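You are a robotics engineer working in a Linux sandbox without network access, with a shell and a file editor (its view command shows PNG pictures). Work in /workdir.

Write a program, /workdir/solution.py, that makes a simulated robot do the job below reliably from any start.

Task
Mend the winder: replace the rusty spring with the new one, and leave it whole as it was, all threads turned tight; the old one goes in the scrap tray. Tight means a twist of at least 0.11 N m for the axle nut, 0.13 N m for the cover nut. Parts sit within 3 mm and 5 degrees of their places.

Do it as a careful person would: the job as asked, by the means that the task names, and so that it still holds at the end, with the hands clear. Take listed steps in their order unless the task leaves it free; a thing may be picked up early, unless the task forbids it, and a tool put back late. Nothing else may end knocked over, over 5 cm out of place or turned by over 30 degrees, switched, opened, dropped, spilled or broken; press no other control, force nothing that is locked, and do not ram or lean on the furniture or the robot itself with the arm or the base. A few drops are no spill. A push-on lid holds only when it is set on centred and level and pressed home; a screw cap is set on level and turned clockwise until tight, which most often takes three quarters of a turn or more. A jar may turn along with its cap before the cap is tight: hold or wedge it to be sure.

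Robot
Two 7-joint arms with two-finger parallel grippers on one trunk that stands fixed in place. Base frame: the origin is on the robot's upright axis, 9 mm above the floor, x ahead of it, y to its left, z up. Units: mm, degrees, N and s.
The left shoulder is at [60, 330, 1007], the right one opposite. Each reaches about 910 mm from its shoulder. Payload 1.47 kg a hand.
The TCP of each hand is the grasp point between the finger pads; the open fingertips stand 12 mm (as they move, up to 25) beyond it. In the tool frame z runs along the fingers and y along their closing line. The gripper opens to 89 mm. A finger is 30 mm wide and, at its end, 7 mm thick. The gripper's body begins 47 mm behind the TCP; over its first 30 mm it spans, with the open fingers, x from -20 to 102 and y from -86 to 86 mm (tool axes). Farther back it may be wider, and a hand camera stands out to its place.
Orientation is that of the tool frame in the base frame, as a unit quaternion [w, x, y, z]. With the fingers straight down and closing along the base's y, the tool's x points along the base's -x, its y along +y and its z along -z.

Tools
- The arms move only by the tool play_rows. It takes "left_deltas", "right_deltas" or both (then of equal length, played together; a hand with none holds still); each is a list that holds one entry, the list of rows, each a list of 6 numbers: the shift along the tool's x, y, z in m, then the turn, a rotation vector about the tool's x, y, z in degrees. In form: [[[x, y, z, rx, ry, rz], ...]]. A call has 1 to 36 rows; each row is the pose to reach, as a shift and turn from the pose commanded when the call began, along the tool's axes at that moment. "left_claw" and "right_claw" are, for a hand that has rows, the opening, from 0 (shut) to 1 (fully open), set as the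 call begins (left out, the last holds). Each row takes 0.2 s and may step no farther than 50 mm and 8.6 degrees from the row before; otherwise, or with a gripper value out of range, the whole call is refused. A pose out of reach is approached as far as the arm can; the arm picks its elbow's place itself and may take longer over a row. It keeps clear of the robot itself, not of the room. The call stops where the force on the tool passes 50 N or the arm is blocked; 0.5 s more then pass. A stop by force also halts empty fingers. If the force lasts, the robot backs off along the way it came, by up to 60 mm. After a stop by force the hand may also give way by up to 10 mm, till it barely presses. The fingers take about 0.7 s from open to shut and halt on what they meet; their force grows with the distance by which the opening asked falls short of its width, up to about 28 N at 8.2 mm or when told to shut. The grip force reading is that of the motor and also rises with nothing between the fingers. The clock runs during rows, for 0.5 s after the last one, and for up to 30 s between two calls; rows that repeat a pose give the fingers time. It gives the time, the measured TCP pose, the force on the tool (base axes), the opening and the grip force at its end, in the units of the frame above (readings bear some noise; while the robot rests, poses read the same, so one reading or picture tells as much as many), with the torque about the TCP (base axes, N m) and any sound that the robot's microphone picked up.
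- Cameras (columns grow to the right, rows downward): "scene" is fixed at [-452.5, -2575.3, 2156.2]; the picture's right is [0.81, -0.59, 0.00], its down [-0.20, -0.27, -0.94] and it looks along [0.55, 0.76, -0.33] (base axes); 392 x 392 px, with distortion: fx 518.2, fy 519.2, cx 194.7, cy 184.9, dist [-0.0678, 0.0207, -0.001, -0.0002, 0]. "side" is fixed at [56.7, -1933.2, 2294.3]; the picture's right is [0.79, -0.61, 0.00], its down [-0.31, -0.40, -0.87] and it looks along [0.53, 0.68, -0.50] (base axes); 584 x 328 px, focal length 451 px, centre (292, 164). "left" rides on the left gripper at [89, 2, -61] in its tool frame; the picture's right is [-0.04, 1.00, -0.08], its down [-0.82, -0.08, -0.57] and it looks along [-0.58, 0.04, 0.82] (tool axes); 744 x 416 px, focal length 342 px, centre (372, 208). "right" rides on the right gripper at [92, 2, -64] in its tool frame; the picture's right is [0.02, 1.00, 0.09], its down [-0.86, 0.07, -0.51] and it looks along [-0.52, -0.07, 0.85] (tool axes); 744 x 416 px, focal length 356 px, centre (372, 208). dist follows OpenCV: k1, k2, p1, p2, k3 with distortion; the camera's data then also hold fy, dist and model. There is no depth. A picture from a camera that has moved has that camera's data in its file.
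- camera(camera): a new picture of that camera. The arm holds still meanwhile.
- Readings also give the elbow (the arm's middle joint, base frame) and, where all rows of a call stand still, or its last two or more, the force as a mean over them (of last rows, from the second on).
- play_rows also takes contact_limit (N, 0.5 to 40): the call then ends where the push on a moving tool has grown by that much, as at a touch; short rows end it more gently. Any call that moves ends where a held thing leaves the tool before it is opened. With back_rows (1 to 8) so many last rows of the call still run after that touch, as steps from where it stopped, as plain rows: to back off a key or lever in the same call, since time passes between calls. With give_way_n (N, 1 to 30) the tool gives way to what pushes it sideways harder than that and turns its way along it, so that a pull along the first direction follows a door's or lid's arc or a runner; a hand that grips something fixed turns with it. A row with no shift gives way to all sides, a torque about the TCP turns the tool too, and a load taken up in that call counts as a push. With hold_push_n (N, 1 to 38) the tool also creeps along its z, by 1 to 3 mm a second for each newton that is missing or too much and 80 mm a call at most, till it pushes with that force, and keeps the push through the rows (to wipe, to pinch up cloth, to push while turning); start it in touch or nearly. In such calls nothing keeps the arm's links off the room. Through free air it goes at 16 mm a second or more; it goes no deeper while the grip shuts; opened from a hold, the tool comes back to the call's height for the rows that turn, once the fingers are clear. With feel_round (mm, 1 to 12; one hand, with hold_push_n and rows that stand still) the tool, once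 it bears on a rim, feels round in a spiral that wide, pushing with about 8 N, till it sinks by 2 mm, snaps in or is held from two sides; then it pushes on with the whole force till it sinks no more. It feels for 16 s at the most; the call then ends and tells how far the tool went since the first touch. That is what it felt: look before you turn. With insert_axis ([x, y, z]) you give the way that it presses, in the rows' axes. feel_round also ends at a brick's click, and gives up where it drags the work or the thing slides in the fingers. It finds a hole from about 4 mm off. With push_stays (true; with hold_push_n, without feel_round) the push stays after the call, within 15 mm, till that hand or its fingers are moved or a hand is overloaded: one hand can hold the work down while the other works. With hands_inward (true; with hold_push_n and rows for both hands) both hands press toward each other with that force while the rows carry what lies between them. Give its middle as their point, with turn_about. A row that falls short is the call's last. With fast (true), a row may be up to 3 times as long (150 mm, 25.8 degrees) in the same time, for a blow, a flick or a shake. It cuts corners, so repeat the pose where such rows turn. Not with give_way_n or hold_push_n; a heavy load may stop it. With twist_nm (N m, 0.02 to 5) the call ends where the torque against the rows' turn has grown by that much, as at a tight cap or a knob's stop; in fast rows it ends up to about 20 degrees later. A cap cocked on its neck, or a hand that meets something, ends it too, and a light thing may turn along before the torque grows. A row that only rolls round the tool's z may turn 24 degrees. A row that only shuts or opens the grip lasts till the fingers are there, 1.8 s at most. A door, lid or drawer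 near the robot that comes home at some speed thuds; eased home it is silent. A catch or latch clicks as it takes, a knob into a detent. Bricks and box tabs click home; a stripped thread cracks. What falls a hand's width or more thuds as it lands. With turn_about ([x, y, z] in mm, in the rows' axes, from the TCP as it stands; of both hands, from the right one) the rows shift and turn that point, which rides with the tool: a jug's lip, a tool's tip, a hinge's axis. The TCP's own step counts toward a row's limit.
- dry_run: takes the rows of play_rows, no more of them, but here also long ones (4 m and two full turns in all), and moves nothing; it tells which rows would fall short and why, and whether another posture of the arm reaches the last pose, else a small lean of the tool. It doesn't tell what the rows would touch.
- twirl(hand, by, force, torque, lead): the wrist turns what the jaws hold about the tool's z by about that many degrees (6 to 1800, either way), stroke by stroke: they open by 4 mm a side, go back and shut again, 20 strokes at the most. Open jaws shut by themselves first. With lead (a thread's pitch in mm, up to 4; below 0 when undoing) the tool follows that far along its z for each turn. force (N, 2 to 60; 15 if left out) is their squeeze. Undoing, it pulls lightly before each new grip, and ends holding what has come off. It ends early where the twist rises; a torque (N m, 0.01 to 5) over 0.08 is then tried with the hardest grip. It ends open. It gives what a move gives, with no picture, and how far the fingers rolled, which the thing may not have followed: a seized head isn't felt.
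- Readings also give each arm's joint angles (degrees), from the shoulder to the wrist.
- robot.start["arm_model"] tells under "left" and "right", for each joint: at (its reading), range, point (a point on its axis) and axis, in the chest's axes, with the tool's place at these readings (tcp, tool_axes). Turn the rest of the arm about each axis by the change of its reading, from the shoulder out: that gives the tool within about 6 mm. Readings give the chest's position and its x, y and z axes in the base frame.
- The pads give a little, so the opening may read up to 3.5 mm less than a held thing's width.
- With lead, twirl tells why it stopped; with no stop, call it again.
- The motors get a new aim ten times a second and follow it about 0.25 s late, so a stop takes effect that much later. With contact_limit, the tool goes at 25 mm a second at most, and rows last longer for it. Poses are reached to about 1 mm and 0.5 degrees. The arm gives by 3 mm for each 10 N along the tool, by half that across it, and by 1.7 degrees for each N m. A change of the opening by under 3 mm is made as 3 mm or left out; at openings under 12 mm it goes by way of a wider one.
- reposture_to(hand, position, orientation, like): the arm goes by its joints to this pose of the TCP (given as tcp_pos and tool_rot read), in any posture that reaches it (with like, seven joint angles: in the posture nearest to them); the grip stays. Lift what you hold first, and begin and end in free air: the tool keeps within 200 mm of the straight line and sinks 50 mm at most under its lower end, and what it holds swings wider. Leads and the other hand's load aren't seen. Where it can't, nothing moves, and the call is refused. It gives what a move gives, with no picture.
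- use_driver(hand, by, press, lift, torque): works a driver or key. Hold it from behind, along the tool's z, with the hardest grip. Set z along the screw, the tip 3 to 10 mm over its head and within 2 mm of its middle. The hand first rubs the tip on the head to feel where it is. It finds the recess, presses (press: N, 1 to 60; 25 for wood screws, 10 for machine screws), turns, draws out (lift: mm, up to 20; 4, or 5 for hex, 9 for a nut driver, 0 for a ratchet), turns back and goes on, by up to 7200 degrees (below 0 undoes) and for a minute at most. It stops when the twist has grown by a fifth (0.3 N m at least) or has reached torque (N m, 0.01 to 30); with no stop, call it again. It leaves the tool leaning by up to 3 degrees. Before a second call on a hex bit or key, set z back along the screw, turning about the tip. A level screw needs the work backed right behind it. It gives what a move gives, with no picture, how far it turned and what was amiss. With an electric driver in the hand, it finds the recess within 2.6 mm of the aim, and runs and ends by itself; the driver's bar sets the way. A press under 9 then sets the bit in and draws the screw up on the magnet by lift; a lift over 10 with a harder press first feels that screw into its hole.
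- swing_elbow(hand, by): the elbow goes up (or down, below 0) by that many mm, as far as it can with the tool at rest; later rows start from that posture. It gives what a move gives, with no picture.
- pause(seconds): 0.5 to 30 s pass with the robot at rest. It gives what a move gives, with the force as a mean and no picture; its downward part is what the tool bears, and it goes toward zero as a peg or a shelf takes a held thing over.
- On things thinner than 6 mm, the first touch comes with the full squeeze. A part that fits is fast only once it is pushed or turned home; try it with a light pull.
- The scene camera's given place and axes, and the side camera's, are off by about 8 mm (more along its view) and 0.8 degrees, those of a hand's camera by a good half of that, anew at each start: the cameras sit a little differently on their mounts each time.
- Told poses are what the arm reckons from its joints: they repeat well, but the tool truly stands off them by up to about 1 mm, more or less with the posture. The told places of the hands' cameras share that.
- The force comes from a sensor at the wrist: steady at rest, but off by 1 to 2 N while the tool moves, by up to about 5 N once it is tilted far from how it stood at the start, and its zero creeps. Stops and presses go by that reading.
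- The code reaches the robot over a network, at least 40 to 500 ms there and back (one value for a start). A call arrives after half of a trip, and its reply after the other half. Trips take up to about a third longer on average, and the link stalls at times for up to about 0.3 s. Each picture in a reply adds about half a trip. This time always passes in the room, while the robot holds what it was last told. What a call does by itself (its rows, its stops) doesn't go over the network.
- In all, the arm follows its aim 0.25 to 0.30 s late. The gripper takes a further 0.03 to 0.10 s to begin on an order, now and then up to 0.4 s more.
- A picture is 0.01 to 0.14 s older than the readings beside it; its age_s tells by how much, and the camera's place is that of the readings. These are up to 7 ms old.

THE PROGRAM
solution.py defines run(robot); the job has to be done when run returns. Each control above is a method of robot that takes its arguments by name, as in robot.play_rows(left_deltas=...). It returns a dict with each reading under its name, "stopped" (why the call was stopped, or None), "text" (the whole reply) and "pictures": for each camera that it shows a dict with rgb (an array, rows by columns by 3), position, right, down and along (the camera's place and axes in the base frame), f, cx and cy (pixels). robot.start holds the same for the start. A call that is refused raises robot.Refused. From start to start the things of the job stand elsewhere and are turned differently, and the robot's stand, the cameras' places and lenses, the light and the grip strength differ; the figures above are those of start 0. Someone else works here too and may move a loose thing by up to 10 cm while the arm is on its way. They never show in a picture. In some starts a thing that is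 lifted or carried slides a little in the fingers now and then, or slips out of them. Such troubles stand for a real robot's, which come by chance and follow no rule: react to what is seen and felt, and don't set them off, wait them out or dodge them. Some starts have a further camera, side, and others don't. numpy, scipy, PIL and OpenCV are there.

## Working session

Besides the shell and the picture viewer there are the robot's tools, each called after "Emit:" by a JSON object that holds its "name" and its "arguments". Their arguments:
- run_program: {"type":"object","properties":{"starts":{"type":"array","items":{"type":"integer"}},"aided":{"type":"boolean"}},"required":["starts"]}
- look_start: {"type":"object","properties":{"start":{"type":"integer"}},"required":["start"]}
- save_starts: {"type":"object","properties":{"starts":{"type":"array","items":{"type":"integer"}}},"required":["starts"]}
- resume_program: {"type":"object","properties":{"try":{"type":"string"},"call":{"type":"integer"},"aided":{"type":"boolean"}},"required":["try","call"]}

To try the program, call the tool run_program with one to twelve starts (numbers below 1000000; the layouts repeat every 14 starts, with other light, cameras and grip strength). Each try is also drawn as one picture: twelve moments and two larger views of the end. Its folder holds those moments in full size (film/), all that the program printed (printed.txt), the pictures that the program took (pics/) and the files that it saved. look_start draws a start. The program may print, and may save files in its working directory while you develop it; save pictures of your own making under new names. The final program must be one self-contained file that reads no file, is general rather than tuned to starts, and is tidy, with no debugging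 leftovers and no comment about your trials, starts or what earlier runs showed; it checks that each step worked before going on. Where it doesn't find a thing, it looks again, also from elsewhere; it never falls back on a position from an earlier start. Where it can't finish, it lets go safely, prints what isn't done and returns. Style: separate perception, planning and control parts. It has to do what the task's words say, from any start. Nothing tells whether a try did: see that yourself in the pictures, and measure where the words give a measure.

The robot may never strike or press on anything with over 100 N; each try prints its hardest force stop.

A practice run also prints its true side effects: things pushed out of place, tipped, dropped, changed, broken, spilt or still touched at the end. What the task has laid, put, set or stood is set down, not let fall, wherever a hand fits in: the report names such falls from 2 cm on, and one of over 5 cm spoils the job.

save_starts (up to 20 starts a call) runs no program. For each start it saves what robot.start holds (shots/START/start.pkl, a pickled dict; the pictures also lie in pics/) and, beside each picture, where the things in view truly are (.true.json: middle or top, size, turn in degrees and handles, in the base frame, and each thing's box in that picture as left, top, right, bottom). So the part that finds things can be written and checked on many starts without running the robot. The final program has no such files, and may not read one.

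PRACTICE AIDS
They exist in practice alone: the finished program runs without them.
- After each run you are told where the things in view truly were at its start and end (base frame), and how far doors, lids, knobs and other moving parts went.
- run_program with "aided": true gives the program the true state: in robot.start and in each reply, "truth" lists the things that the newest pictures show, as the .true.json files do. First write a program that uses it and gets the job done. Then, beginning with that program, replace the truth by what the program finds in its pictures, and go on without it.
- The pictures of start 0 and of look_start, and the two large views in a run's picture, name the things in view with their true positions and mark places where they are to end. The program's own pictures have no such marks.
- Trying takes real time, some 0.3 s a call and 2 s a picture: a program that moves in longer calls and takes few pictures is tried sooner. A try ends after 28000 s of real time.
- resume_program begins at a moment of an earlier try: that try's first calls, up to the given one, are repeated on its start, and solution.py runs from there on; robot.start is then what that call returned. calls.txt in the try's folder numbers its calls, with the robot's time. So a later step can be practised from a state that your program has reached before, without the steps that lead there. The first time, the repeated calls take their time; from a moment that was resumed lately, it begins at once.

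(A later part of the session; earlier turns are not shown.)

View /workdir/view/m.png

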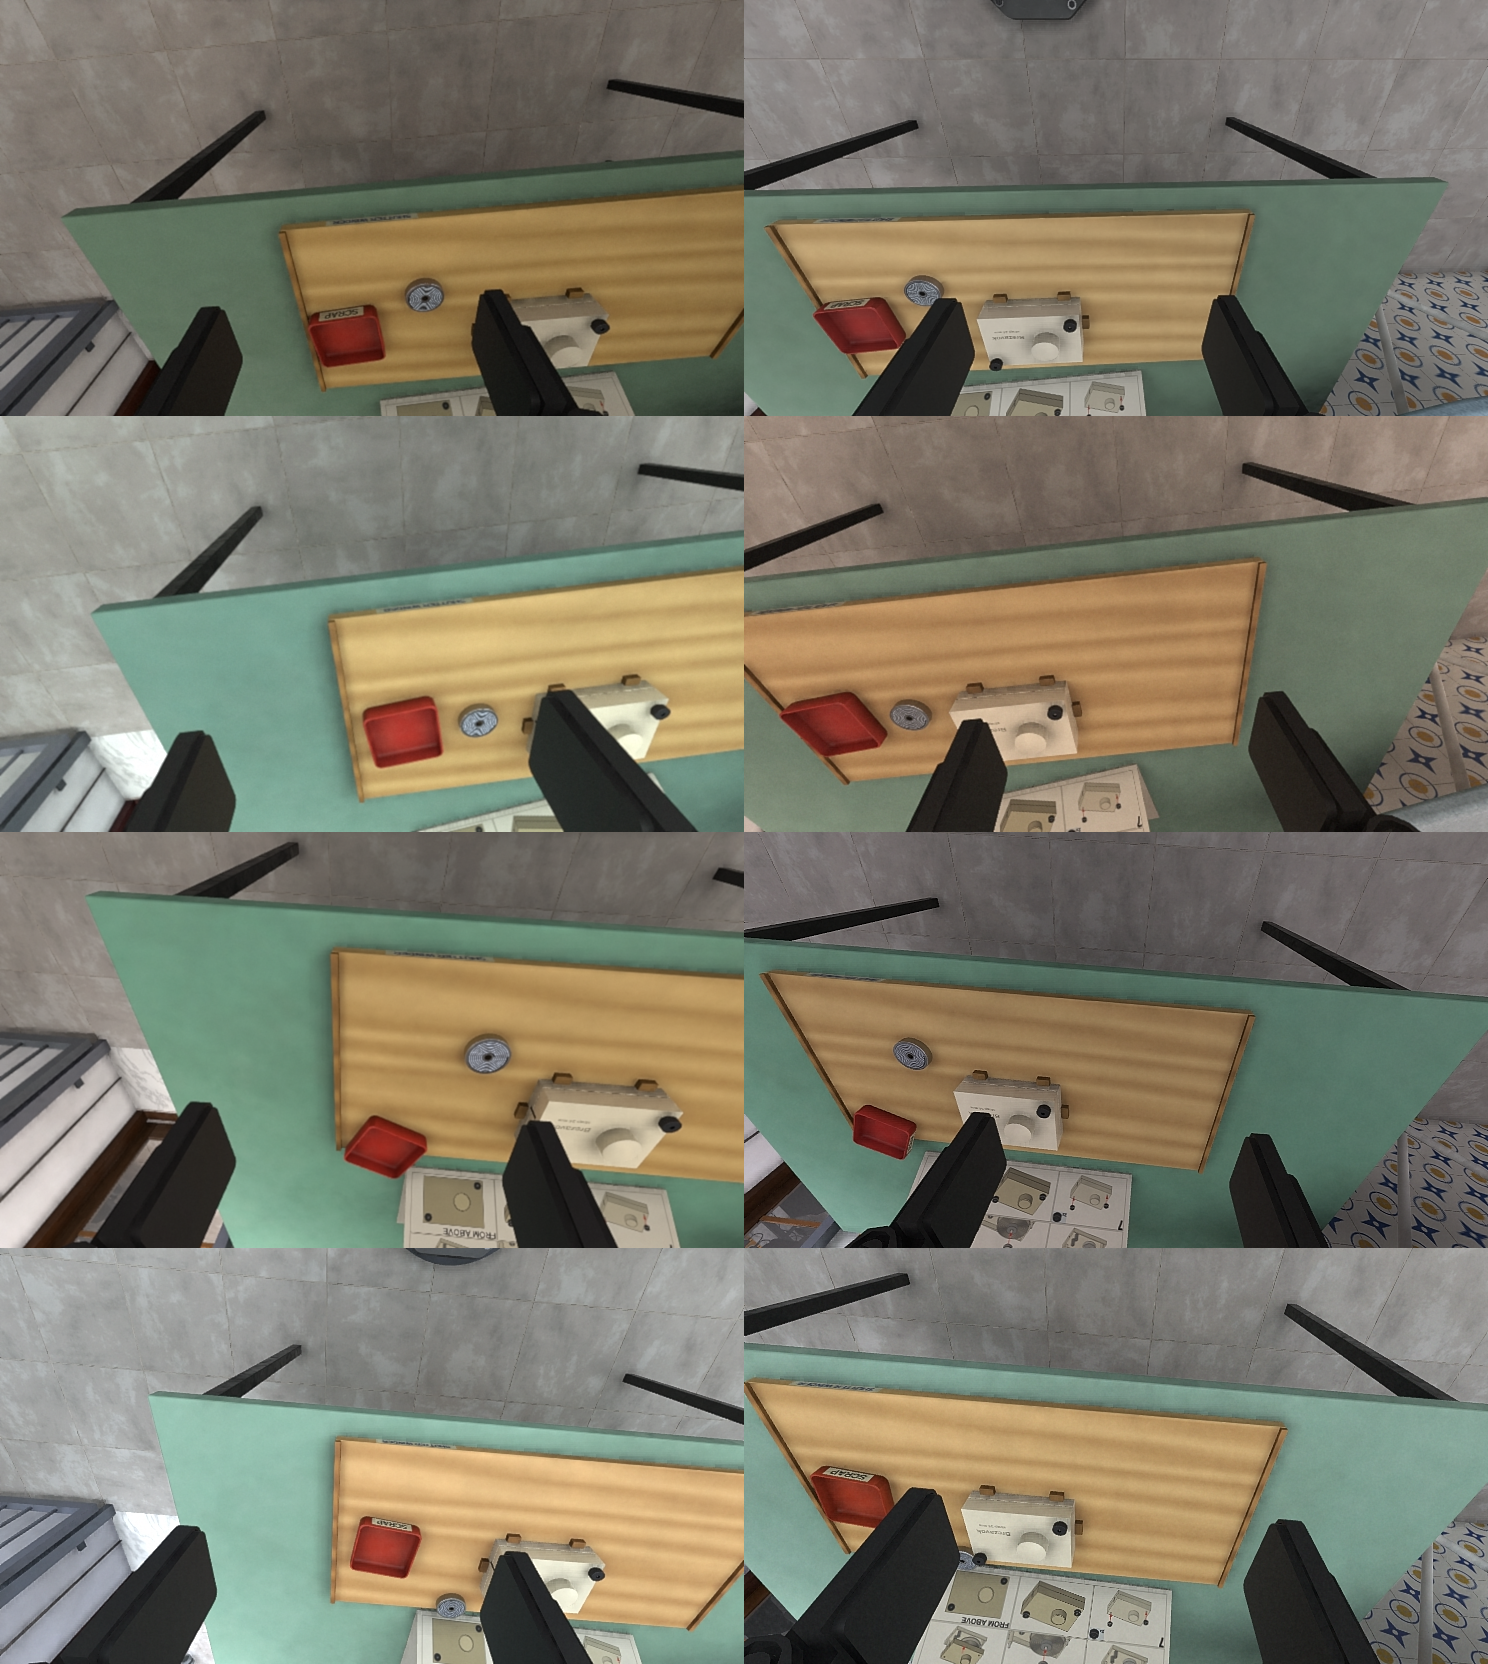

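```bash
cd /workdir; mkdir -p dev; cat > dev/lib.py <<'EOF'
import math, json, pickle
import numpy as np, cv2
from scipy.spatial.transform import Rotation as Rot

def quat_R(q): return Rot.from_quat([q[1],q[2],q[3],q[0]]).as_matrix()
def R_quat(R):
    x,y,z,w=Rot.from_matrix(R).as_quat(); return [w,x,y,z]
def rz(d): return Rot.from_euler('z',d,degrees=True).as_matrix()
def ry(d): return Rot.from_euler('y',d,degrees=True).as_matrix()
def rx(d): return Rot.from_euler('x',d,degrees=True).as_matrix()
DOWN=np.diag([-1.,1,-1])
def down(yaw=0,pitch=0): return rz(yaw)@ry(-pitch)@DOWN

class Arm:
    def __init__(s,robot,hand):
        s.robot,s.hand=robot,hand
        s.take(robot.start); s.sync()
    def take(s,r):
        s.r=r; h=s.hand
        s.pos=np.array(r[h+'_tcp_pos'],float); s.R=quat_R(r[h+'_tool_rot'])
        s.gap=r[h+'_finger_gap']; s.force=np.array(r[h+'_wrist_force']); s.torque=np.array(r[h+'_torque'])
        s.joints=r[h+'_joint angles']
    def sync(s): s.cp,s.cR=s.pos.copy(),s.R.copy()
    def rows(s,p,R,step=40,ang=8,hold=0):
        d=s.cR.T@(p-s.cp); rv=Rot.from_matrix(s.cR.T@R).as_rotvec(degrees=True)
        n=max(1,math.ceil(np.linalg.norm(d)/step),math.ceil(np.linalg.norm(rv)/ang))
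        rows=[[*(d*k/n/1000),*(rv*k/n)] for k in range(1,n+1)]
        return [[float(v) for v in r] for r in rows+[rows[-1]]*hold]
    def move(s,p=None,R=None,claw=None,step=40,ang=8,hold=0,verbose=True,**kw):
        p=s.cp if p is None else np.array(p,float); R=s.cR if R is None else R
        a={s.hand+'_deltas':[s.rows(p,R,step,ang,hold)]}
        if claw is not None: a[s.hand+'_claw']=claw
        r=s.robot.play_rows(**a,**kw); s.take(r)
        s.cp,s.cR=p.copy(),R.copy()
        if r['stopped']: s.sync()
        if verbose: s.say('move',p)
        return r
    def say(s,tag,p=None):
        print(tag,s.hand,None if p is None else np.round(p,1),'->',s.pos,'gap',s.gap,'grip',s.r[s.hand+'_grip_force'],'F',s.force,'T',s.torque,'J',s.joints,'stop',s.r['stopped'],'t',s.r['t'],'pics',list(s.r.get('pictures') or {}))
    def look(s,name=None):
        r=s.robot.camera(camera=s.hand)
        pic=r['pictures'][s.hand]
        if name: pickle.dump(dict(pic=pic,pos=s.pos,R=s.R,truth=r.get('truth')),open(name+'.pkl','wb'))
        return pic
EOF
cat > dev/e1.py <<'EOF'
def run(robot):
    L=Arm(robot,'left'); Rr=Arm(robot,'right')
    print(robot.start.get('truth'))
    r=L.move([680,150,1000],down(0,25)); print(r['text']); print(r.keys()); L.look('card0')
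    L.move([790,200,950],down(0,25)); L.look('card1')
    L.move([790,90,950],down(0,25)); L.look('card2')
    L.move([790,200,870],down(0,25)); L.look('card3')
    L.move([790,90,870],down(0,25)); L.look('card4')
    L.move([734,125,900],down(0,0)); L.look('w0')
    L.move([760,125,850],down(0,0)); L.look('w1')
    L.move([800,125,870],down(0,-20)); L.look('w2')
    L.move([734,140,850],down(-80,0)); L.look('w3')
    L.move([734,125,850],down(0,0))
    L.move([734,100,850],down(70,0)); L.look('w4')
EOF
cat dev/lib.py dev/e1.py > solution.py
```

```text
(no output)
```

Emit:
{"name": "run_program", "arguments": {"starts": [0], "aided": true}}

```text
start 0: the program ran to its end; ended at 24 s after 21 calls; force stops 0; side effects: none; picture: runs/002_start0/film.png
truly, at the start (base frame, mm): new spring middle [815.0, -34.0, 742.0], turned -58.0 degrees; winder cover middle [734.0, 125.0, 773.0], turned -88.0 degrees; cover nut middle [691.0, 186.0, 781.0], turned -88.0 degrees; cover nut middle [776.0, 64.0, 781.0], turned 180.0 degrees; winder scrap top [733.0, -119.0, 740.0], turned 111.0 degrees; winder work board middle [694.0, 124.0, 733.0], turned -88.0 degrees; winder housing middle [734.0, 125.0, 761.0], turned -88.0 degrees; scrap tray middle [733.0, -119.0, 748.0], turned 111.0 degrees
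truly, at the end (base frame, mm): new spring middle [815.0, -34.0, 742.0], turned -58.0 degrees; winder cover middle [734.0, 125.0, 773.0], turned -88.0 degrees; cover nut middle [691.0, 186.0, 781.0], turned -88.0 degrees; cover nut middle [776.0, 64.0, 781.0], turned 180.0 degrees; winder scrap top [733.0, -119.0, 740.0], turned 111.0 degrees; winder housing middle [734.0, 125.0, 761.0], turned -88.0 degrees; winder work board middle [694.0, 124.0, 733.0], turned -88.0 degrees; scrap tray middle [733.0, -119.0, 748.0], turned 111.0 degrees; shutter winder leaflet middle [1007.0, 113.0, 853.0], turned -89.0 degrees
ngles: [66.2, -20.1, -38.2, 124.7, -13.0, 71.8, -146.1]
right_elbow: [65.0, -400.2, 1295.9]
left joints allow a turn about the tool's z of: [50.0, -320.0]
chest position: [-0.1, -0.2, 1007.0]
chest axes: [[1.0, 0.0, 0.0], [0.0, 1.0, 0.0], [0.0, 0.0, 1.0]]
dict_keys(['stopped', 'text', 't', 'left_tcp_pos', 'left_tool_rot', 'left_wrist_force', 'left_torque', 'left_finger_gap', 'left_grip_force', 'left_joint angles', 'left_elbow', 'right_tcp_pos', 'right_tool_rot', 'right_wrist_force', 'right_torque', 'right_finger_gap', 'right_grip_force', 'right_joint angles', 'right_elbow', "left joints allow a turn about the tool's z of", 'chest position', 'chest axes', 'truth', 'pictures'])
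move left [790. 200. 950.] -> [789.4 200.5 949.2] gap 88.8 grip 0.1 F [ 0.1 -0.1  0.1] T [0.   0.   0.01] J [156.7, -54.2, -119.9, 70.2, -60.9, 59.2, -141.8] stop None t 3.7 pics []
move left [790.  90. 950.] -> [790.4  91.7 950.2] gap 88.8 grip 0.1 F [ 0.1 -0.2  0.2] T [0.03 0.03 0.01] J [174.4, -58.7, -124.4, 56.0, -61.9, 64.6, -137.4] stop None t 6.1 pics []
move left [790. 200. 870.] -> [789.6 200.8 870.5] gap 88.8 grip 0.1 F [-0.1 -0.5  0.2] T [0.05 0.   0.03] J [157.0, -58.0, -125.4, 75.0, -64.8, 50.4, -137.5] stop None t 8.0 pics []
move left [790.  90. 870.] -> [789.6  90.3 870.1] gap 88.8 grip 0.1 F [ 0.  -0.3  0.2] T [0.01 0.02 0.01] J [172.4, -63.3, -126.1, 62.2, -67.2, 57.1, -132.2] stop None t 9.8 pics []
move left [734. 125. 900.] -> [736.3 124.6 898.4] gap 88.8 grip 0.0 F [-0.2 -0.5 -0.9] T [ 0.05 -0.04  0.02] J [175.1, -76.6, -91.3, 39.8, -81.2, 97.7, -144.7] stop None t 11.6 pics []
move left [760. 125. 850.] -> [739.9 124.5 888.5] gap 88.8 grip 0.1 F [ 0.2 -0.1  0. ] T [0.01 0.02 0.  ] J [176.1, -77.4, -91.9, 38.1, -81.6, 97.1, -145.4] stop None t 13.6 pics []
move left [800. 125. 870.] -> [738.9 124.8 888.9] gap 88.8 grip 0.0 F [0.  0.1 0.2] T [ 0.   -0.01  0.01] J [175.5, -77.3, -91.8, 39.1, -81.5, 97.1, -145.0] stop None t 14.9 pics []
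move left [734. 140. 850.] -> [704.6 134.  861.8] gap 88.8 grip 0.0 F [0.2 0.  0. ] T [0.   0.02 0.01] J [152.3, -76.1, -92.3, 82.1, -89.9, 83.6, -175.2] stop None t 17.5 pics []
move left [734. 125. 850.] -> [712.1 121.2 862.8] gap 88.8 grip 0.0 F [0.  0.1 0. ] T [-0.01 -0.01  0.  ] J [155.7, -76.9, -92.1, 77.9, -90.3, 84.6, -96.1] stop None t 20.8 pics []
move left [734. 100. 850.] -> [724.3  99.  865.1] gap 88.8 grip 0.1 F [0.2 0.  0.3] T [0.   0.04 0.01] J [161.5, -77.4, -92.7, 70.9, -90.7, 85.2, -27.3] stop None t 23.5 pics []
```

```bash
cd /workdir; ls -R runs | head -60; cat runs/002_start0/printed.txt | cut -c1-400 | head -40; cat runs/002_start0/calls.txt | cut -c1-200 | head
```

```text
runs:
002_start0

runs/002_start0:
calls.txt
card0.pkl
card1.pkl
card2.pkl
card3.pkl
card4.pkl
film
film.png
pics
printed.txt
solution.py
w0.pkl
w1.pkl
w2.pkl
w3.pkl
w4.pkl

runs/002_start0/film:
00_0s.png
01_0s.png
02_6s.png
03_6s.png
04_12s.png
05_12s.png
06_18s.png
07_18s.png
08_23s.png
09_23s.png
10_24s.png
11_24s.png

runs/002_start0/pics:
000_left.json
000_left.png
000_right.json
000_right.png
000_scene.json
000_scene.png
000_side.json
000_side.png
002_left.json
002_left.png
004_left.json
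004_left.png
007_left.json
007_left.png
009_left.json
009_left.png
011_left.json
011_left.png
014_left.json
014_left.png
016_left.json
016_left.png
018_left.json
018_left.png
[{'name': 'new spring', 'centre': [815.0, -34.0, 742.0], 'size': [52.0, 49.0, 12.0], 'yaw': -58.0, 'tilt': 0, 'foot_top_z': [736.0, 748.0]}, {'name': 'winder cover', 'centre': [734.0, 125.0, 773.0], 'size': [150.0, 108.0, 43.0], 'yaw': -88.0, 'tilt': 0, 'foot_top_z': [752.0, 795.0]}, {'name': 'cover nut', 'centre': [691.0, 186.0, 781.0], 'size': [20.0, 20.0, 12.0], 'yaw': -88.0, 'tilt': 0, 'foot_t
move left [ 680.  150. 1000.] -> [680.1 150.2 999.8] gap 88.8 grip 0.0 F [-0.3  0.   0.5] T [ 0.   -0.03  0.  ] J [144.3, -35.7, -110.1, 94.9, -53.8, 56.9, -131.4] stop None t 1.9 pics []
t: 1.9
left_tcp_pos: [680.1, 150.2, 999.8]
left_tool_rot: [0.213, 0.0, 0.977, 0.002]
left_wrist_force: [-0.3, 0.0, 0.5]
left_torque: [0.0, -0.03, 0.0]
left_finger_gap: 88.8
left_grip_force: 0.0
left_joint angles: [144.3, -35.7, -110.1, 94.9, -53.8, 56.9, -131.4]
left_elbow: [239.0, 398.1, 1233.9]
right_tcp_pos: [427.1, -177.3, 1014.5]
right_tool_rot: [0.001, 0.0, 1.0, 0.0]
right_wrist_force: [-0.1, 0.0, 0.4]
right_torque: [0.0, -0.02, 0.01]
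right_finger_gap: 88.8
right_grip_force: 0.0
right_joint angles: [66.2, -20.1, -38.2, 124.7, -13.0, 71.8, -146.1]
right_elbow: [65.0, -400.2, 1295.9]
left joints allow a turn about the tool's z of: [50.0, -320.0]
chest position: [-0.1, -0.2, 1007.0]
chest axes: [[1.0, 0.0, 0.0], [0.0, 1.0, 0.0], [0.0, 0.0, 1.0]]
dict_keys(['stopped', 'text', 't', 'left_tcp_pos', 'left_tool_rot', 'left_wrist_force', 'left_torque', 'left_finger_gap', 'left_grip_force', 'left_joint angles', 'left_elbow', 'right_tcp_pos', 'right_tool_rot', 'right_wrist_force', 'right_torque', 'right_finger_gap', 'right_grip_force', 'right_joint angles', 'right_elbow', "left joints allow a turn about the tool's z of", 'chest position', 'chest 
move left [790. 200. 950.] -> [789.4 200.5 949.2] gap 88.8 grip 0.1 F [ 0.1 -0.1  0.1] T [0.   0.   0.01] J [156.7, -54.2, -119.9, 70.2, -60.9, 59.2, -141.8] stop None t 3.7 pics []
move left [790.  90. 950.] -> [790.4  91.7 950.2] gap 88.8 grip 0.1 F [ 0.1 -0.2  0.2] T [0.03 0.03 0.01] J [174.4, -58.7, -124.4, 56.0, -61.9, 64.6, -137.4] stop None t 6.1 pics []
move left [790. 200. 870.] -> [789.6 200.8 870.5] gap 88.8 grip 0.1 F [-0.1 -0.5  0.2] T [0.05 0.   0.03] J [157.0, -58.0, -125.4, 75.0, -64.8, 50.4, -137.5] stop None t 8.0 pics []
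move left [790.  90. 870.] -> [789.6  90.3 870.1] gap 88.8 grip 0.1 F [ 0.  -0.3  0.2] T [0.01 0.02 0.01] J [172.4, -63.3, -126.1, 62.2, -67.2, 57.1, -132.2] stop None t 9.8 pics []
move left [734. 125. 900.] -> [736.3 124.6 898.4] gap 88.8 grip 0.0 F [-0.2 -0.5 -0.9] T [ 0.05 -0.04  0.02] J [175.1, -76.6, -91.3, 39.8, -81.2, 97.7, -144.7] stop None t 11.6 pics []
move left [760. 125. 850.] -> [739.9 124.5 888.5] gap 88.8 grip 0.1 F [ 0.2 -0.1  0. ] T [0.01 0.02 0.  ] J [176.1, -77.4, -91.9, 38.1, -81.6, 97.1, -145.4] stop None t 13.6 pics []
move left [800. 125. 870.] -> [738.9 124.8 888.9] gap 88.8 grip 0.0 F [0.  0.1 0.2] T [ 0.   -0.01  0.01] J [175.5, -77.3, -91.8, 39.1, -81.5, 97.1, -145.0] stop None t 14.9 pics []
move left [734. 140. 850.] -> [704.6 134.  861.8] gap 88.8 grip 0.0 F [0.2 0.  0. ] T [0.   0.02 0.01] J [152.3, -76.1, -92.3, 82.1, -89.9, 83.6, -175.2] stop None t 17.5 pics []
move left [734. 125. 850.] -> [712.1 121.2 862.8] gap 88.8 grip 0.0 F [0.  0.1 0. ] T [-0.01 -0.01  0.  ] J [155.7, -76.9, -92.1, 77.9, -90.3, 84.6, -96.1] stop None t 20.8 pics []
move left [734. 100. 850.] -> [724.3  99.  865.1] gap 88.8 grip 0.1 F [0.2 0.  0.3] T [0.   0.04 0.01] J [161.5, -77.4, -92.7, 70.9, -90.7, 85.2, -27.3] stop None t 23.5 pics []
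1 1.9 s play_rows
2 2.0 s camera
3 3.7 s play_rows
4 3.9 s camera
5 6.1 s play_rows
6 6.3 s camera
7 8.0 s play_rows
8 8.1 s camera
9 9.8 s play_rows
10 9.9 s camera
```

```bash
cd /workdir; cat > dev/show.py <<'EOF'
import sys,pickle,cv2,numpy as np
# usage: show.py out cols scale rot180 files...
out,cols,scale,rot=sys.argv[1],int(sys.argv[2]),float(sys.argv[3]),int(sys.argv[4])
ims=[]
for f in sys.argv[5:]:
    im=pickle.load(open(f,'rb'))['pic']['rgb'][:,:,::-1] if f.endswith('.pkl') else cv2.imread(f)
    if rot: im=im[::-1,::-1]
    im=cv2.resize(np.ascontiguousarray(im),None,fx=scale,fy=scale,interpolation=cv2.INTER_CUBIC if scale>1 else cv2.INTER_AREA)
    cv2.putText(im,f.split('/')[-1][:-4],(3,14),0,0.5,(0,255,255),1)
    ims.append(im)
H=max(i.shape[0] for i in ims);W=max(i.shape[1] for i in ims)
ims=[cv2.copyMakeBorder(i,0,H-i.shape[0],0,W-i.shape[1],cv2.BORDER_CONSTANT) for i in ims]
while len(ims)%cols: ims.append(np.zeros_like(ims[0]))
cv2.imwrite(out,np.vstack([np.hstack(ims[i:i+cols]) for i in range(0,len(ims),cols)]))
EOF
R=runs/002_start0; python3 dev/show.py view/a.png 1 2 1 $R/card1.pkl $R/card2.pkl;  python3 dev/show.py view/b.png 2 1 1 $R/card0.pkl $R/card3.pkl $R/card4.pkl $R/w0.pkl $R/w3.pkl $R/w4.pkl
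```

```text
(no output)
```

View /workdir/view/a.png

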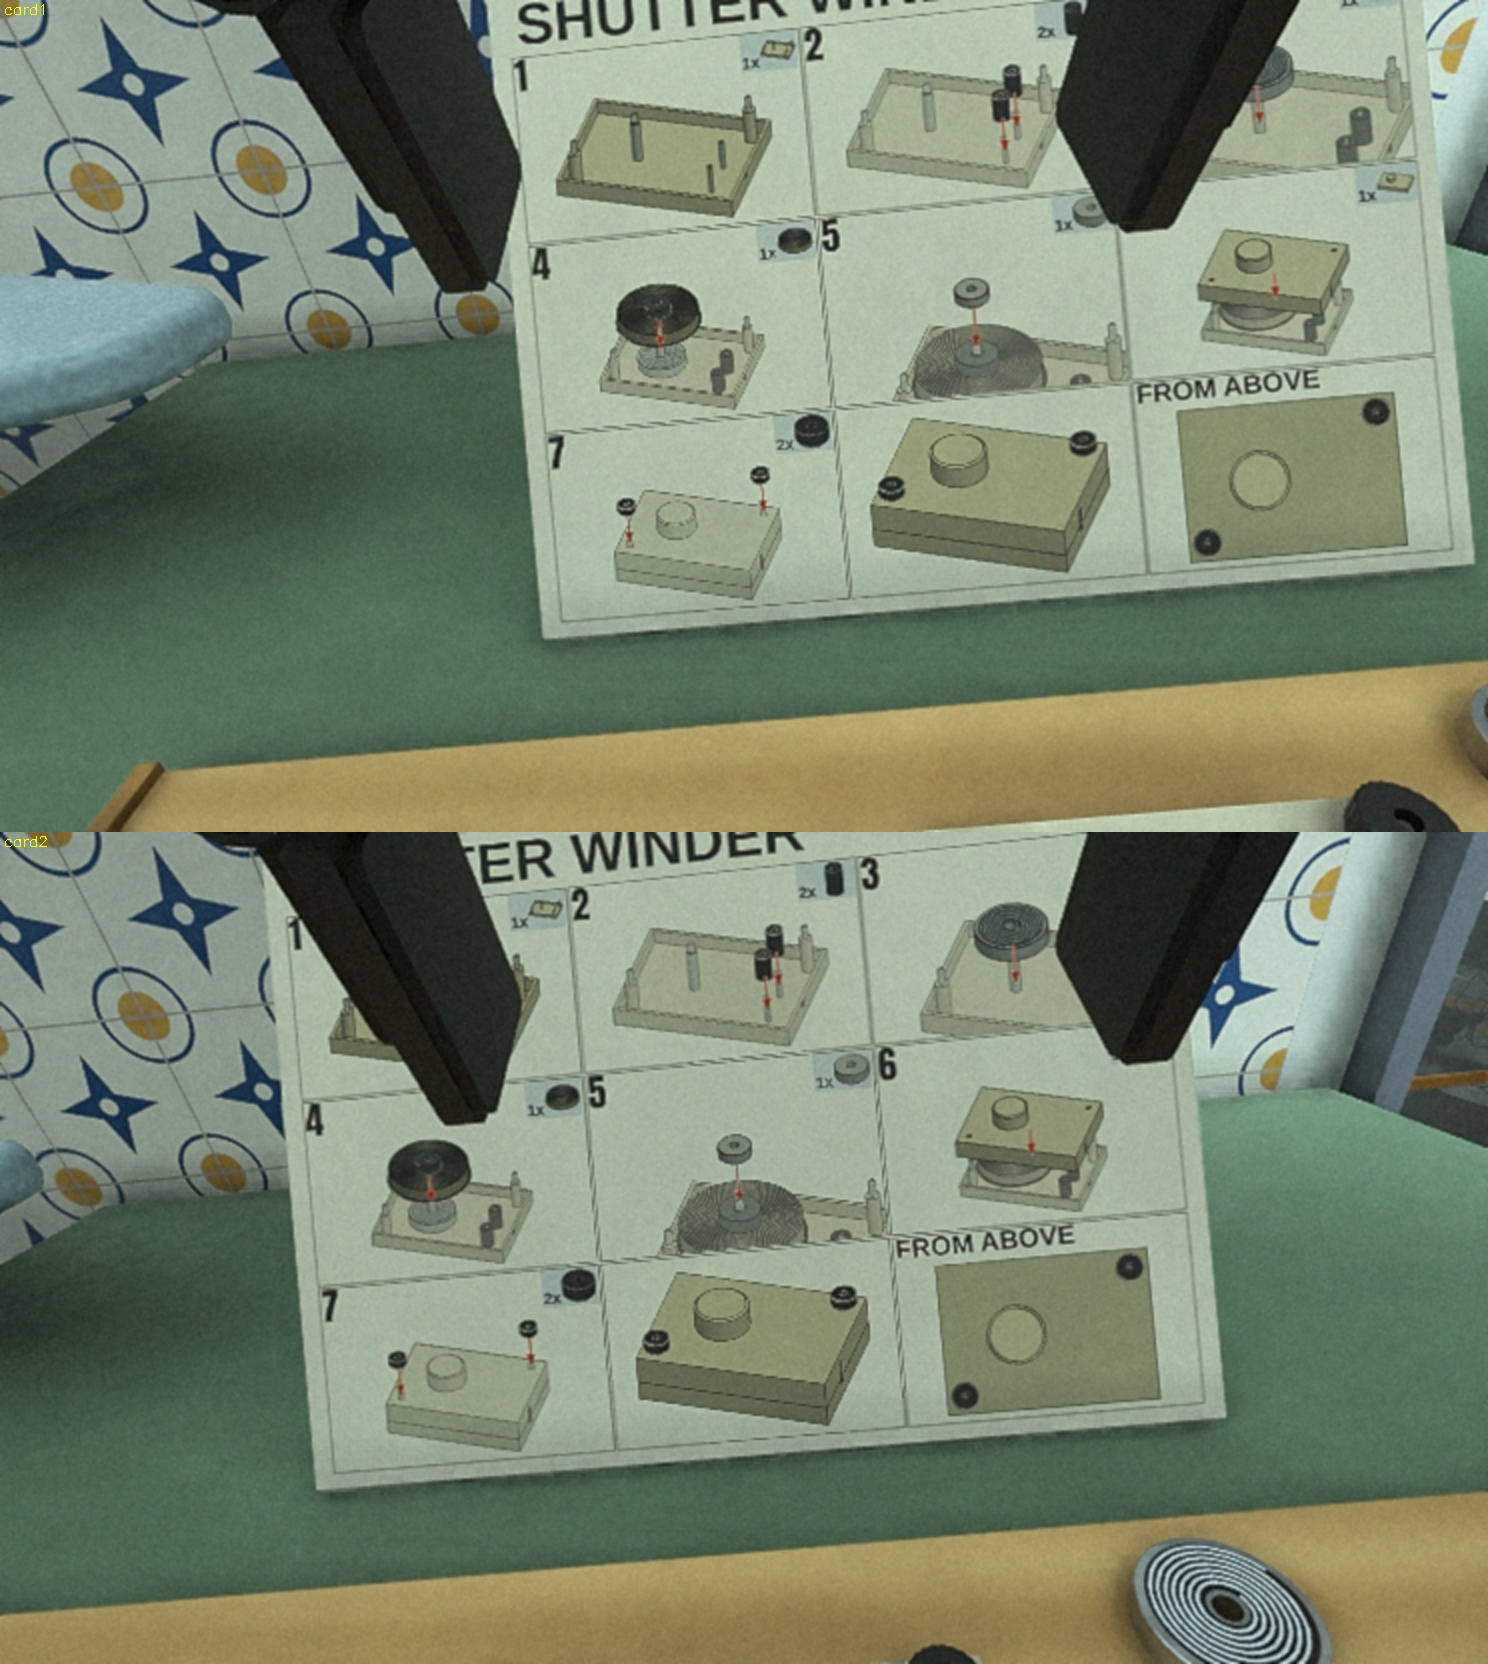

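View /workdir/view/b.png

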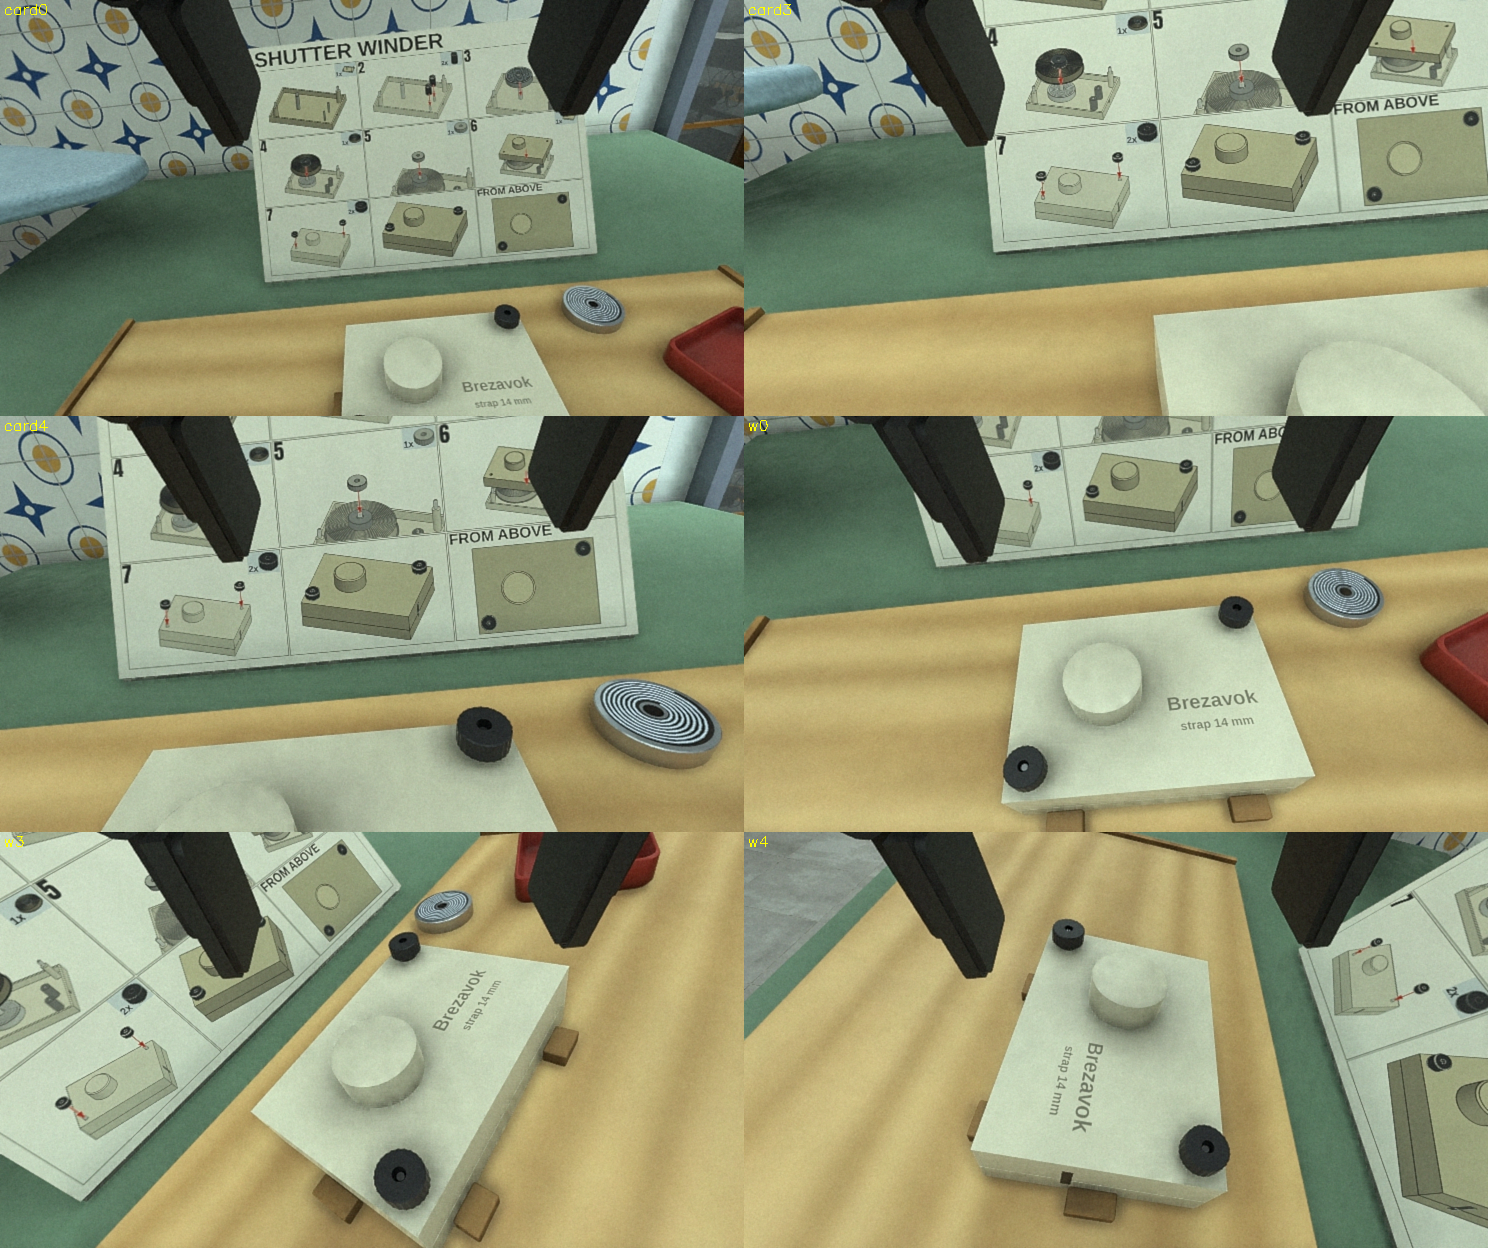

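```bash
cd /workdir; cat > dev/kin.py <<'EOF'
from scipy.optimize import least_squares
class Chain:
    def __init__(s,start,hand):
        m=start['arm_model'][hand]
        s.at=np.array(m['at']); s.rng=np.array(m['range']); s.pt=np.array(m['point'])+start['chest position']
        s.ax=np.array(m['axis']); s.ax/=np.linalg.norm(s.ax,axis=1)[:,None]
        s.tcp=np.array(m['tcp'])+start['chest position']; s.R0=np.array(m['tool_axes']).T
    def fk(s,q,full=False):
        R=np.eye(3); t=np.zeros(3); pts=[]; axs=[]
        for a,p,d in zip(s.ax,s.pt,np.radians(np.array(q)-s.at)):
            pts.append(R@p+t); axs.append(R@a)
            Q=cv2.Rodrigues(a*d)[0]
            t=t+R@(p-Q@p); R=R@Q
        if full: return R@s.tcp+t,R@s.R0,np.array(pts),np.array(axs)
        return R@s.tcp+t,R@s.R0
    def ik(s,p,R,q0,w=0.02):
        q0=np.clip(q0,s.rng[:,0]+4,s.rng[:,1]-4)
        def f(q):
            a,B=s.fk(q)
            return np.r_[a-p,Rot.from_matrix(B@R.T).as_rotvec()*300,w*(q-q0)]
        r=least_squares(f,q0,bounds=(s.rng[:,0]+3,s.rng[:,1]-3))
        return r.x,np.linalg.norm(r.fun[:6])
EOF
cat > dev/t_kin.py <<'EOF'
exec(open('dev/lib.py').read()); exec(open('dev/kin.py').read())
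np.set_printoptions(precision=1,suppress=True,linewidth=200)
d=pickle.load(open('shots/0/start.pkl','rb'))
c=Chain(d,'left')
print(c.fk([161.5, -77.4, -92.7, 70.9, -90.7, 85.2, -27.3]))
for q in ([161.5, -77.4, -92.7, 70.9, -90.7, 85.2, -27.3],[175.5, -77.3, -91.8, 39.1, -81.5, 97.1, -145.0],[152.3, -76.1, -92.3, 82.1, -89.9, 83.6, -175.2]):
    p,R,pts,ax=c.fk(q,True); print(p,pts[3],pts[4],np.linalg.norm(pts[4]-pts[0]))
for j4 in range(0,130,10):
    p,R,pts,ax=c.fk([0,0,0,j4,0,0,0],True); print(j4,np.linalg.norm(pts[4]-pts[0]).round(1),end='; ')
print()
for hand in ('left','right'):
  c=Chain(d,hand)
  for q0 in ([20,60,0,70,0,50,0],[20,60,180-5,70,0,50,0],[20,-60,0,70,0,50,0]):
    q,e=c.ik(np.array([690,186 if hand=='left' else -186,800.]),down(0,0),np.array(q0,float)); print(hand,q,e,c.fk(q,True)[2][3])
EOF
python3 dev/t_kin.py
```

```text
(array([724.3,  99.5, 864.9]), array([[ 0.2, -1. ,  0.3],
       [-1. , -0.2,  0.1],
       [-0. , -0.3, -1. ]]))
[724.3  99.5 864.9] [ 348.4  370.9 1068.5] [ 617.3  146.7 1095.2] 593.172579189631
[739.  124.6 889.6] [ 349.5  299.9 1069.8] [ 668.8  168.7 1134.2] 642.4368357521771
[704.6 133.6 861.9] [ 336.7  415.8 1075.4] [ 598.5  182.4 1092.2] 564.8104515077459
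0 636.0; 10 644.8; 20 648.7; 30 647.6; 40 641.7; 50 630.9; 60 615.4; 70 595.2; 80 570.5; 90 541.6; 100 508.6; 110 471.7; 120 431.4; 
left [  -7.8   49.2   29.8   78.7  -26.    58.9 -153.2] 0.01616002849779744 [ 312.9  338.3 1163.9]
left [ -28.6   75.8   78.1   74.9  -73.    82.6 -136.3] 0.013746180924027754 [ 336.3  421.8 1068.6]
left [  -1.8   47.    20.7   79.2  -17.9   57.1 -157.4] 0.020985761505382772 [ 308.2  319.  1171. ]
right [  -7.8   49.3   29.8   78.6  -26.    59.  -153.2] 0.016153186471320358 [ 312.9 -338.5 1163.7]
right [ -28.5   75.8   78.1   74.8  -73.    82.6 -136.2] 0.01375484097142935 [ 336.4 -421.8 1068.5]
right [  -1.7   47.    20.6   79.1  -17.9   57.1 -157.4] 0.021003166513715234 [ 308.2 -319.2 1170.8]
```

```bash
cd /workdir; cat >> dev/lib.py <<'EOF'

SH={'left':np.array([60,330.]),'right':np.array([60,-330.])}
def azim(hand,p):
    d=np.array(p[:2])-SH[hand]; return math.degrees(math.atan2(d[1],d[0]))
def out(yaw,tilt=0):
    # camera on the far side (tool x along yaw), fingers leaning outward by tilt
    return rz(yaw)@ry(-tilt)@np.diag([1.,-1,-1])
def T(truth,name):
    return [t for t in truth if t['name']==name]
def short(r):
    return '\n'.join(l for l in r['text'].split('\n') if not l.startswith(('right_','chest','left_elbow','left_joint','left_tool')))
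EOF
cat > dev/e2.py <<'EOF'
def run(robot):
    L=Arm(robot,'left')
    c=Chain(robot.start,'left')
    p=np.array([620,260,900.]); R=out(-10,0)
    q,e=c.ik(p,R,np.array([10,50,0,80,0,50,0.])); print(q,e)
    r=robot.reposture_to(hand='left',position=list(p),orientation=R_quat(R),like=list(q)); L.take(r); L.sync(); print(short(r)); L.say('rep')
    L.cp,L.cR=p,R
    L.move([620,260,790],R)
    for g in (1,0.8,0.6,0.45,0.3,0.22,0.0):
        L.move([620,260,770],R,claw=g,hold=3)
        r=L.move([620,260,740],R,step=2,contact_limit=3)
        if g==1: print(short(r))
        r=robot.pause(seconds=0.5); L.take(r); L.say('pause')
    L.move([620,260,860],R,claw=1)
    L.move([691,186,860],out(-13,0)); L.look('n0')
    L.move([740,120,900],out(-17,30)); L.look('n1')
    L.move([776,64,860],out(-20,30)); L.look('n2')
    L.move([776,64,860],out(20,30)); L.move([776,64,860],out(-20,30));L.move([776,64,860],out(-60,30)); L.look('n3')
    L.move([691,186,860],out(-13,0))
    L.move([691,186,830],out(-13,0),claw=0.4,hold=3); L.look('n4')
EOF
cat dev/lib.py dev/kin.py dev/e2.py > solution.py
```

```text
(no output)
```

Emit:
{"name": "run_program", "arguments": {"starts": [0], "aided": true}}

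```text
start 0: the program ran to its end; ended at 59 s after 37 calls; force stops 0; side effects: none; picture: runs/003_start0/film.png
truly, at the start (base frame, mm): new spring middle [815.0, -34.0, 742.0], turned -58.0 degrees; winder cover middle [734.0, 125.0, 773.0], turned -88.0 degrees; cover nut middle [691.0, 186.0, 781.0], turned -88.0 degrees; cover nut middle [776.0, 64.0, 781.0], turned 180.0 degrees; winder scrap top [733.0, -119.0, 740.0], turned 111.0 degrees; winder work board middle [694.0, 124.0, 733.0], turned -88.0 degrees; winder housing middle [734.0, 125.0, 761.0], turned -88.0 degrees; scrap tray middle [733.0, -119.0, 748.0], turned 111.0 degrees
truly, at the end (base frame, mm): new spring middle [815.0, -34.0, 742.0], turned -58.0 degrees; winder cover middle [734.0, 125.0, 773.0], turned -88.0 degrees; cover nut middle [691.0, 186.0, 781.0], turned -88.0 degrees; winder scrap top [733.0, -119.0, 740.0], turned 111.0 degrees; winder housing middle [734.0, 125.0, 761.0], turned -88.0 degrees; winder work board middle [694.0, 124.0, 733.0], turned -88.0 degrees; shutter winder leaflet middle [1007.0, 113.0, 853.0], turned -89.0 degrees; scrap tray middle [733.0, -119.0, 748.0], turned 111.0 degrees
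e now lies on the row's line, as far along as the tool got t 34.1 pics []
pause left None -> [619.9 259.9 761.9] gap 20.1 grip 0.0 F [-0.2  0.1  0.1] T [-0.01 -0.01  0.  ] J [8.0, 34.1, -0.9, 105.7, 0.2, 40.0, -2.7] stop None t 35.3 pics []
move left [620. 260. 770.] -> [620.5 259.9 770.2] gap 0.0 grip 22.0 F [-0.2  0.1  0. ] T [-0.02 -0.03  0.  ] J [7.6, 33.3, -0.6, 105.3, 0.6, 41.5, -3.2] stop None t 36.9 pics []
move left [620. 260. 740.] -> [620.1 260.  760.9] gap 0.0 grip 22.7 F [-0.4  0.1  0.2] T [ 0.   -0.02  0.01] J [7.6, 34.4, -0.6, 105.4, 0.6, 40.4, -3.2] stop stopped in row 7 (left hand): the force on the tool changed by as much as was asked; the commanded pose now lies on the row's line, as far along as the tool got t 39.0 pics []
pause left None -> [620.2 260.  760.9] gap 0.0 grip 22.4 F [-0.3  0.   0. ] T [-0.01 -0.02  0.01] J [7.6, 34.4, -0.6, 105.4, 0.6, 40.4, -3.2] stop None t 40.1 pics []
move left [620. 260. 860.] -> [619.8 260.1 860.3] gap 88.8 grip 0.0 F [ 0.1  0.  -0.6] T [0.   0.02 0.01] J [7.6, 24.2, -0.6, 103.2, 0.2, 52.5, -3.1] stop None t 41.5 pics []
move left [691. 186. 860.] -> [691.4 186.8 861. ] gap 88.8 grip 0.0 F [0.  0.1 0. ] T [-0.03 -0.01  0.  ] J [12.0, 40.7, 1.2, 76.5, -0.8, 62.7, 0.0] stop None t 43.6 pics []
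move left [740. 120. 900.] -> [739.2 119.6 900. ] gap 88.8 grip 0.0 F [0.  0.1 0. ] T [-0.01  0.    0.  ] J [15.6, 33.0, 1.8, 95.0, -2.8, 21.9, 2.3] stop None t 46.2 pics []
move left [776.  64. 860.] -> [776.2  64.1 860.1] gap 88.8 grip 0.1 F [-0.2  0.1  0.1] T [-0.01 -0.01  0.  ] J [18.6, 46.8, 2.3, 78.4, -3.7, 24.7, 2.8] stop None t 48.4 pics []
move left [776.  64. 860.] -> [776.1  63.6 860.2] gap 88.8 grip 0.1 F [-0.1  0.1  0.1] T [-0.04  0.01  0.  ] J [38.6, 54.4, -22.8, 66.0, -5.4, 40.9, 51.5] stop None t 50.6 pics []
move left [776.  64. 860.] -> [775.8  63.7 860.4] gap 88.8 grip 0.1 F [0.3 0.2 0.3] T [-0.02  0.06 -0.01] J [19.0, 46.6, 1.9, 78.8, -3.7, 24.3, 2.7] stop None t 52.4 pics []
move left [776.  64. 860.] -> [776.3  64.3 860.5] gap 88.8 grip 0.0 F [0.  0.  0.4] T [0.02 0.02 0.  ] J [-0.8, 55.5, 28.1, 66.0, -1.4, 40.9, -47.5] stop None t 54.2 pics []
move left [691. 186. 860.] -> [691.1 185.3 859. ] gap 88.8 grip 0.1 F [-0.2  0.   0.1] T [ 0.   -0.02  0.01] J [8.4, 40.9, 6.6, 76.7, -4.9, 62.5, 2.3] stop None t 57.4 pics []
move left [691. 186. 830.] -> [691.6 185.4 829.8] gap 35.7 grip 0.1 F [-0.3  0.3  0.2] T [-0.04 -0.04  0.01] J [8.5, 43.1, 6.3, 77.9, -5.3, 59.2, 2.6] stop None t 59.0 pics []
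```

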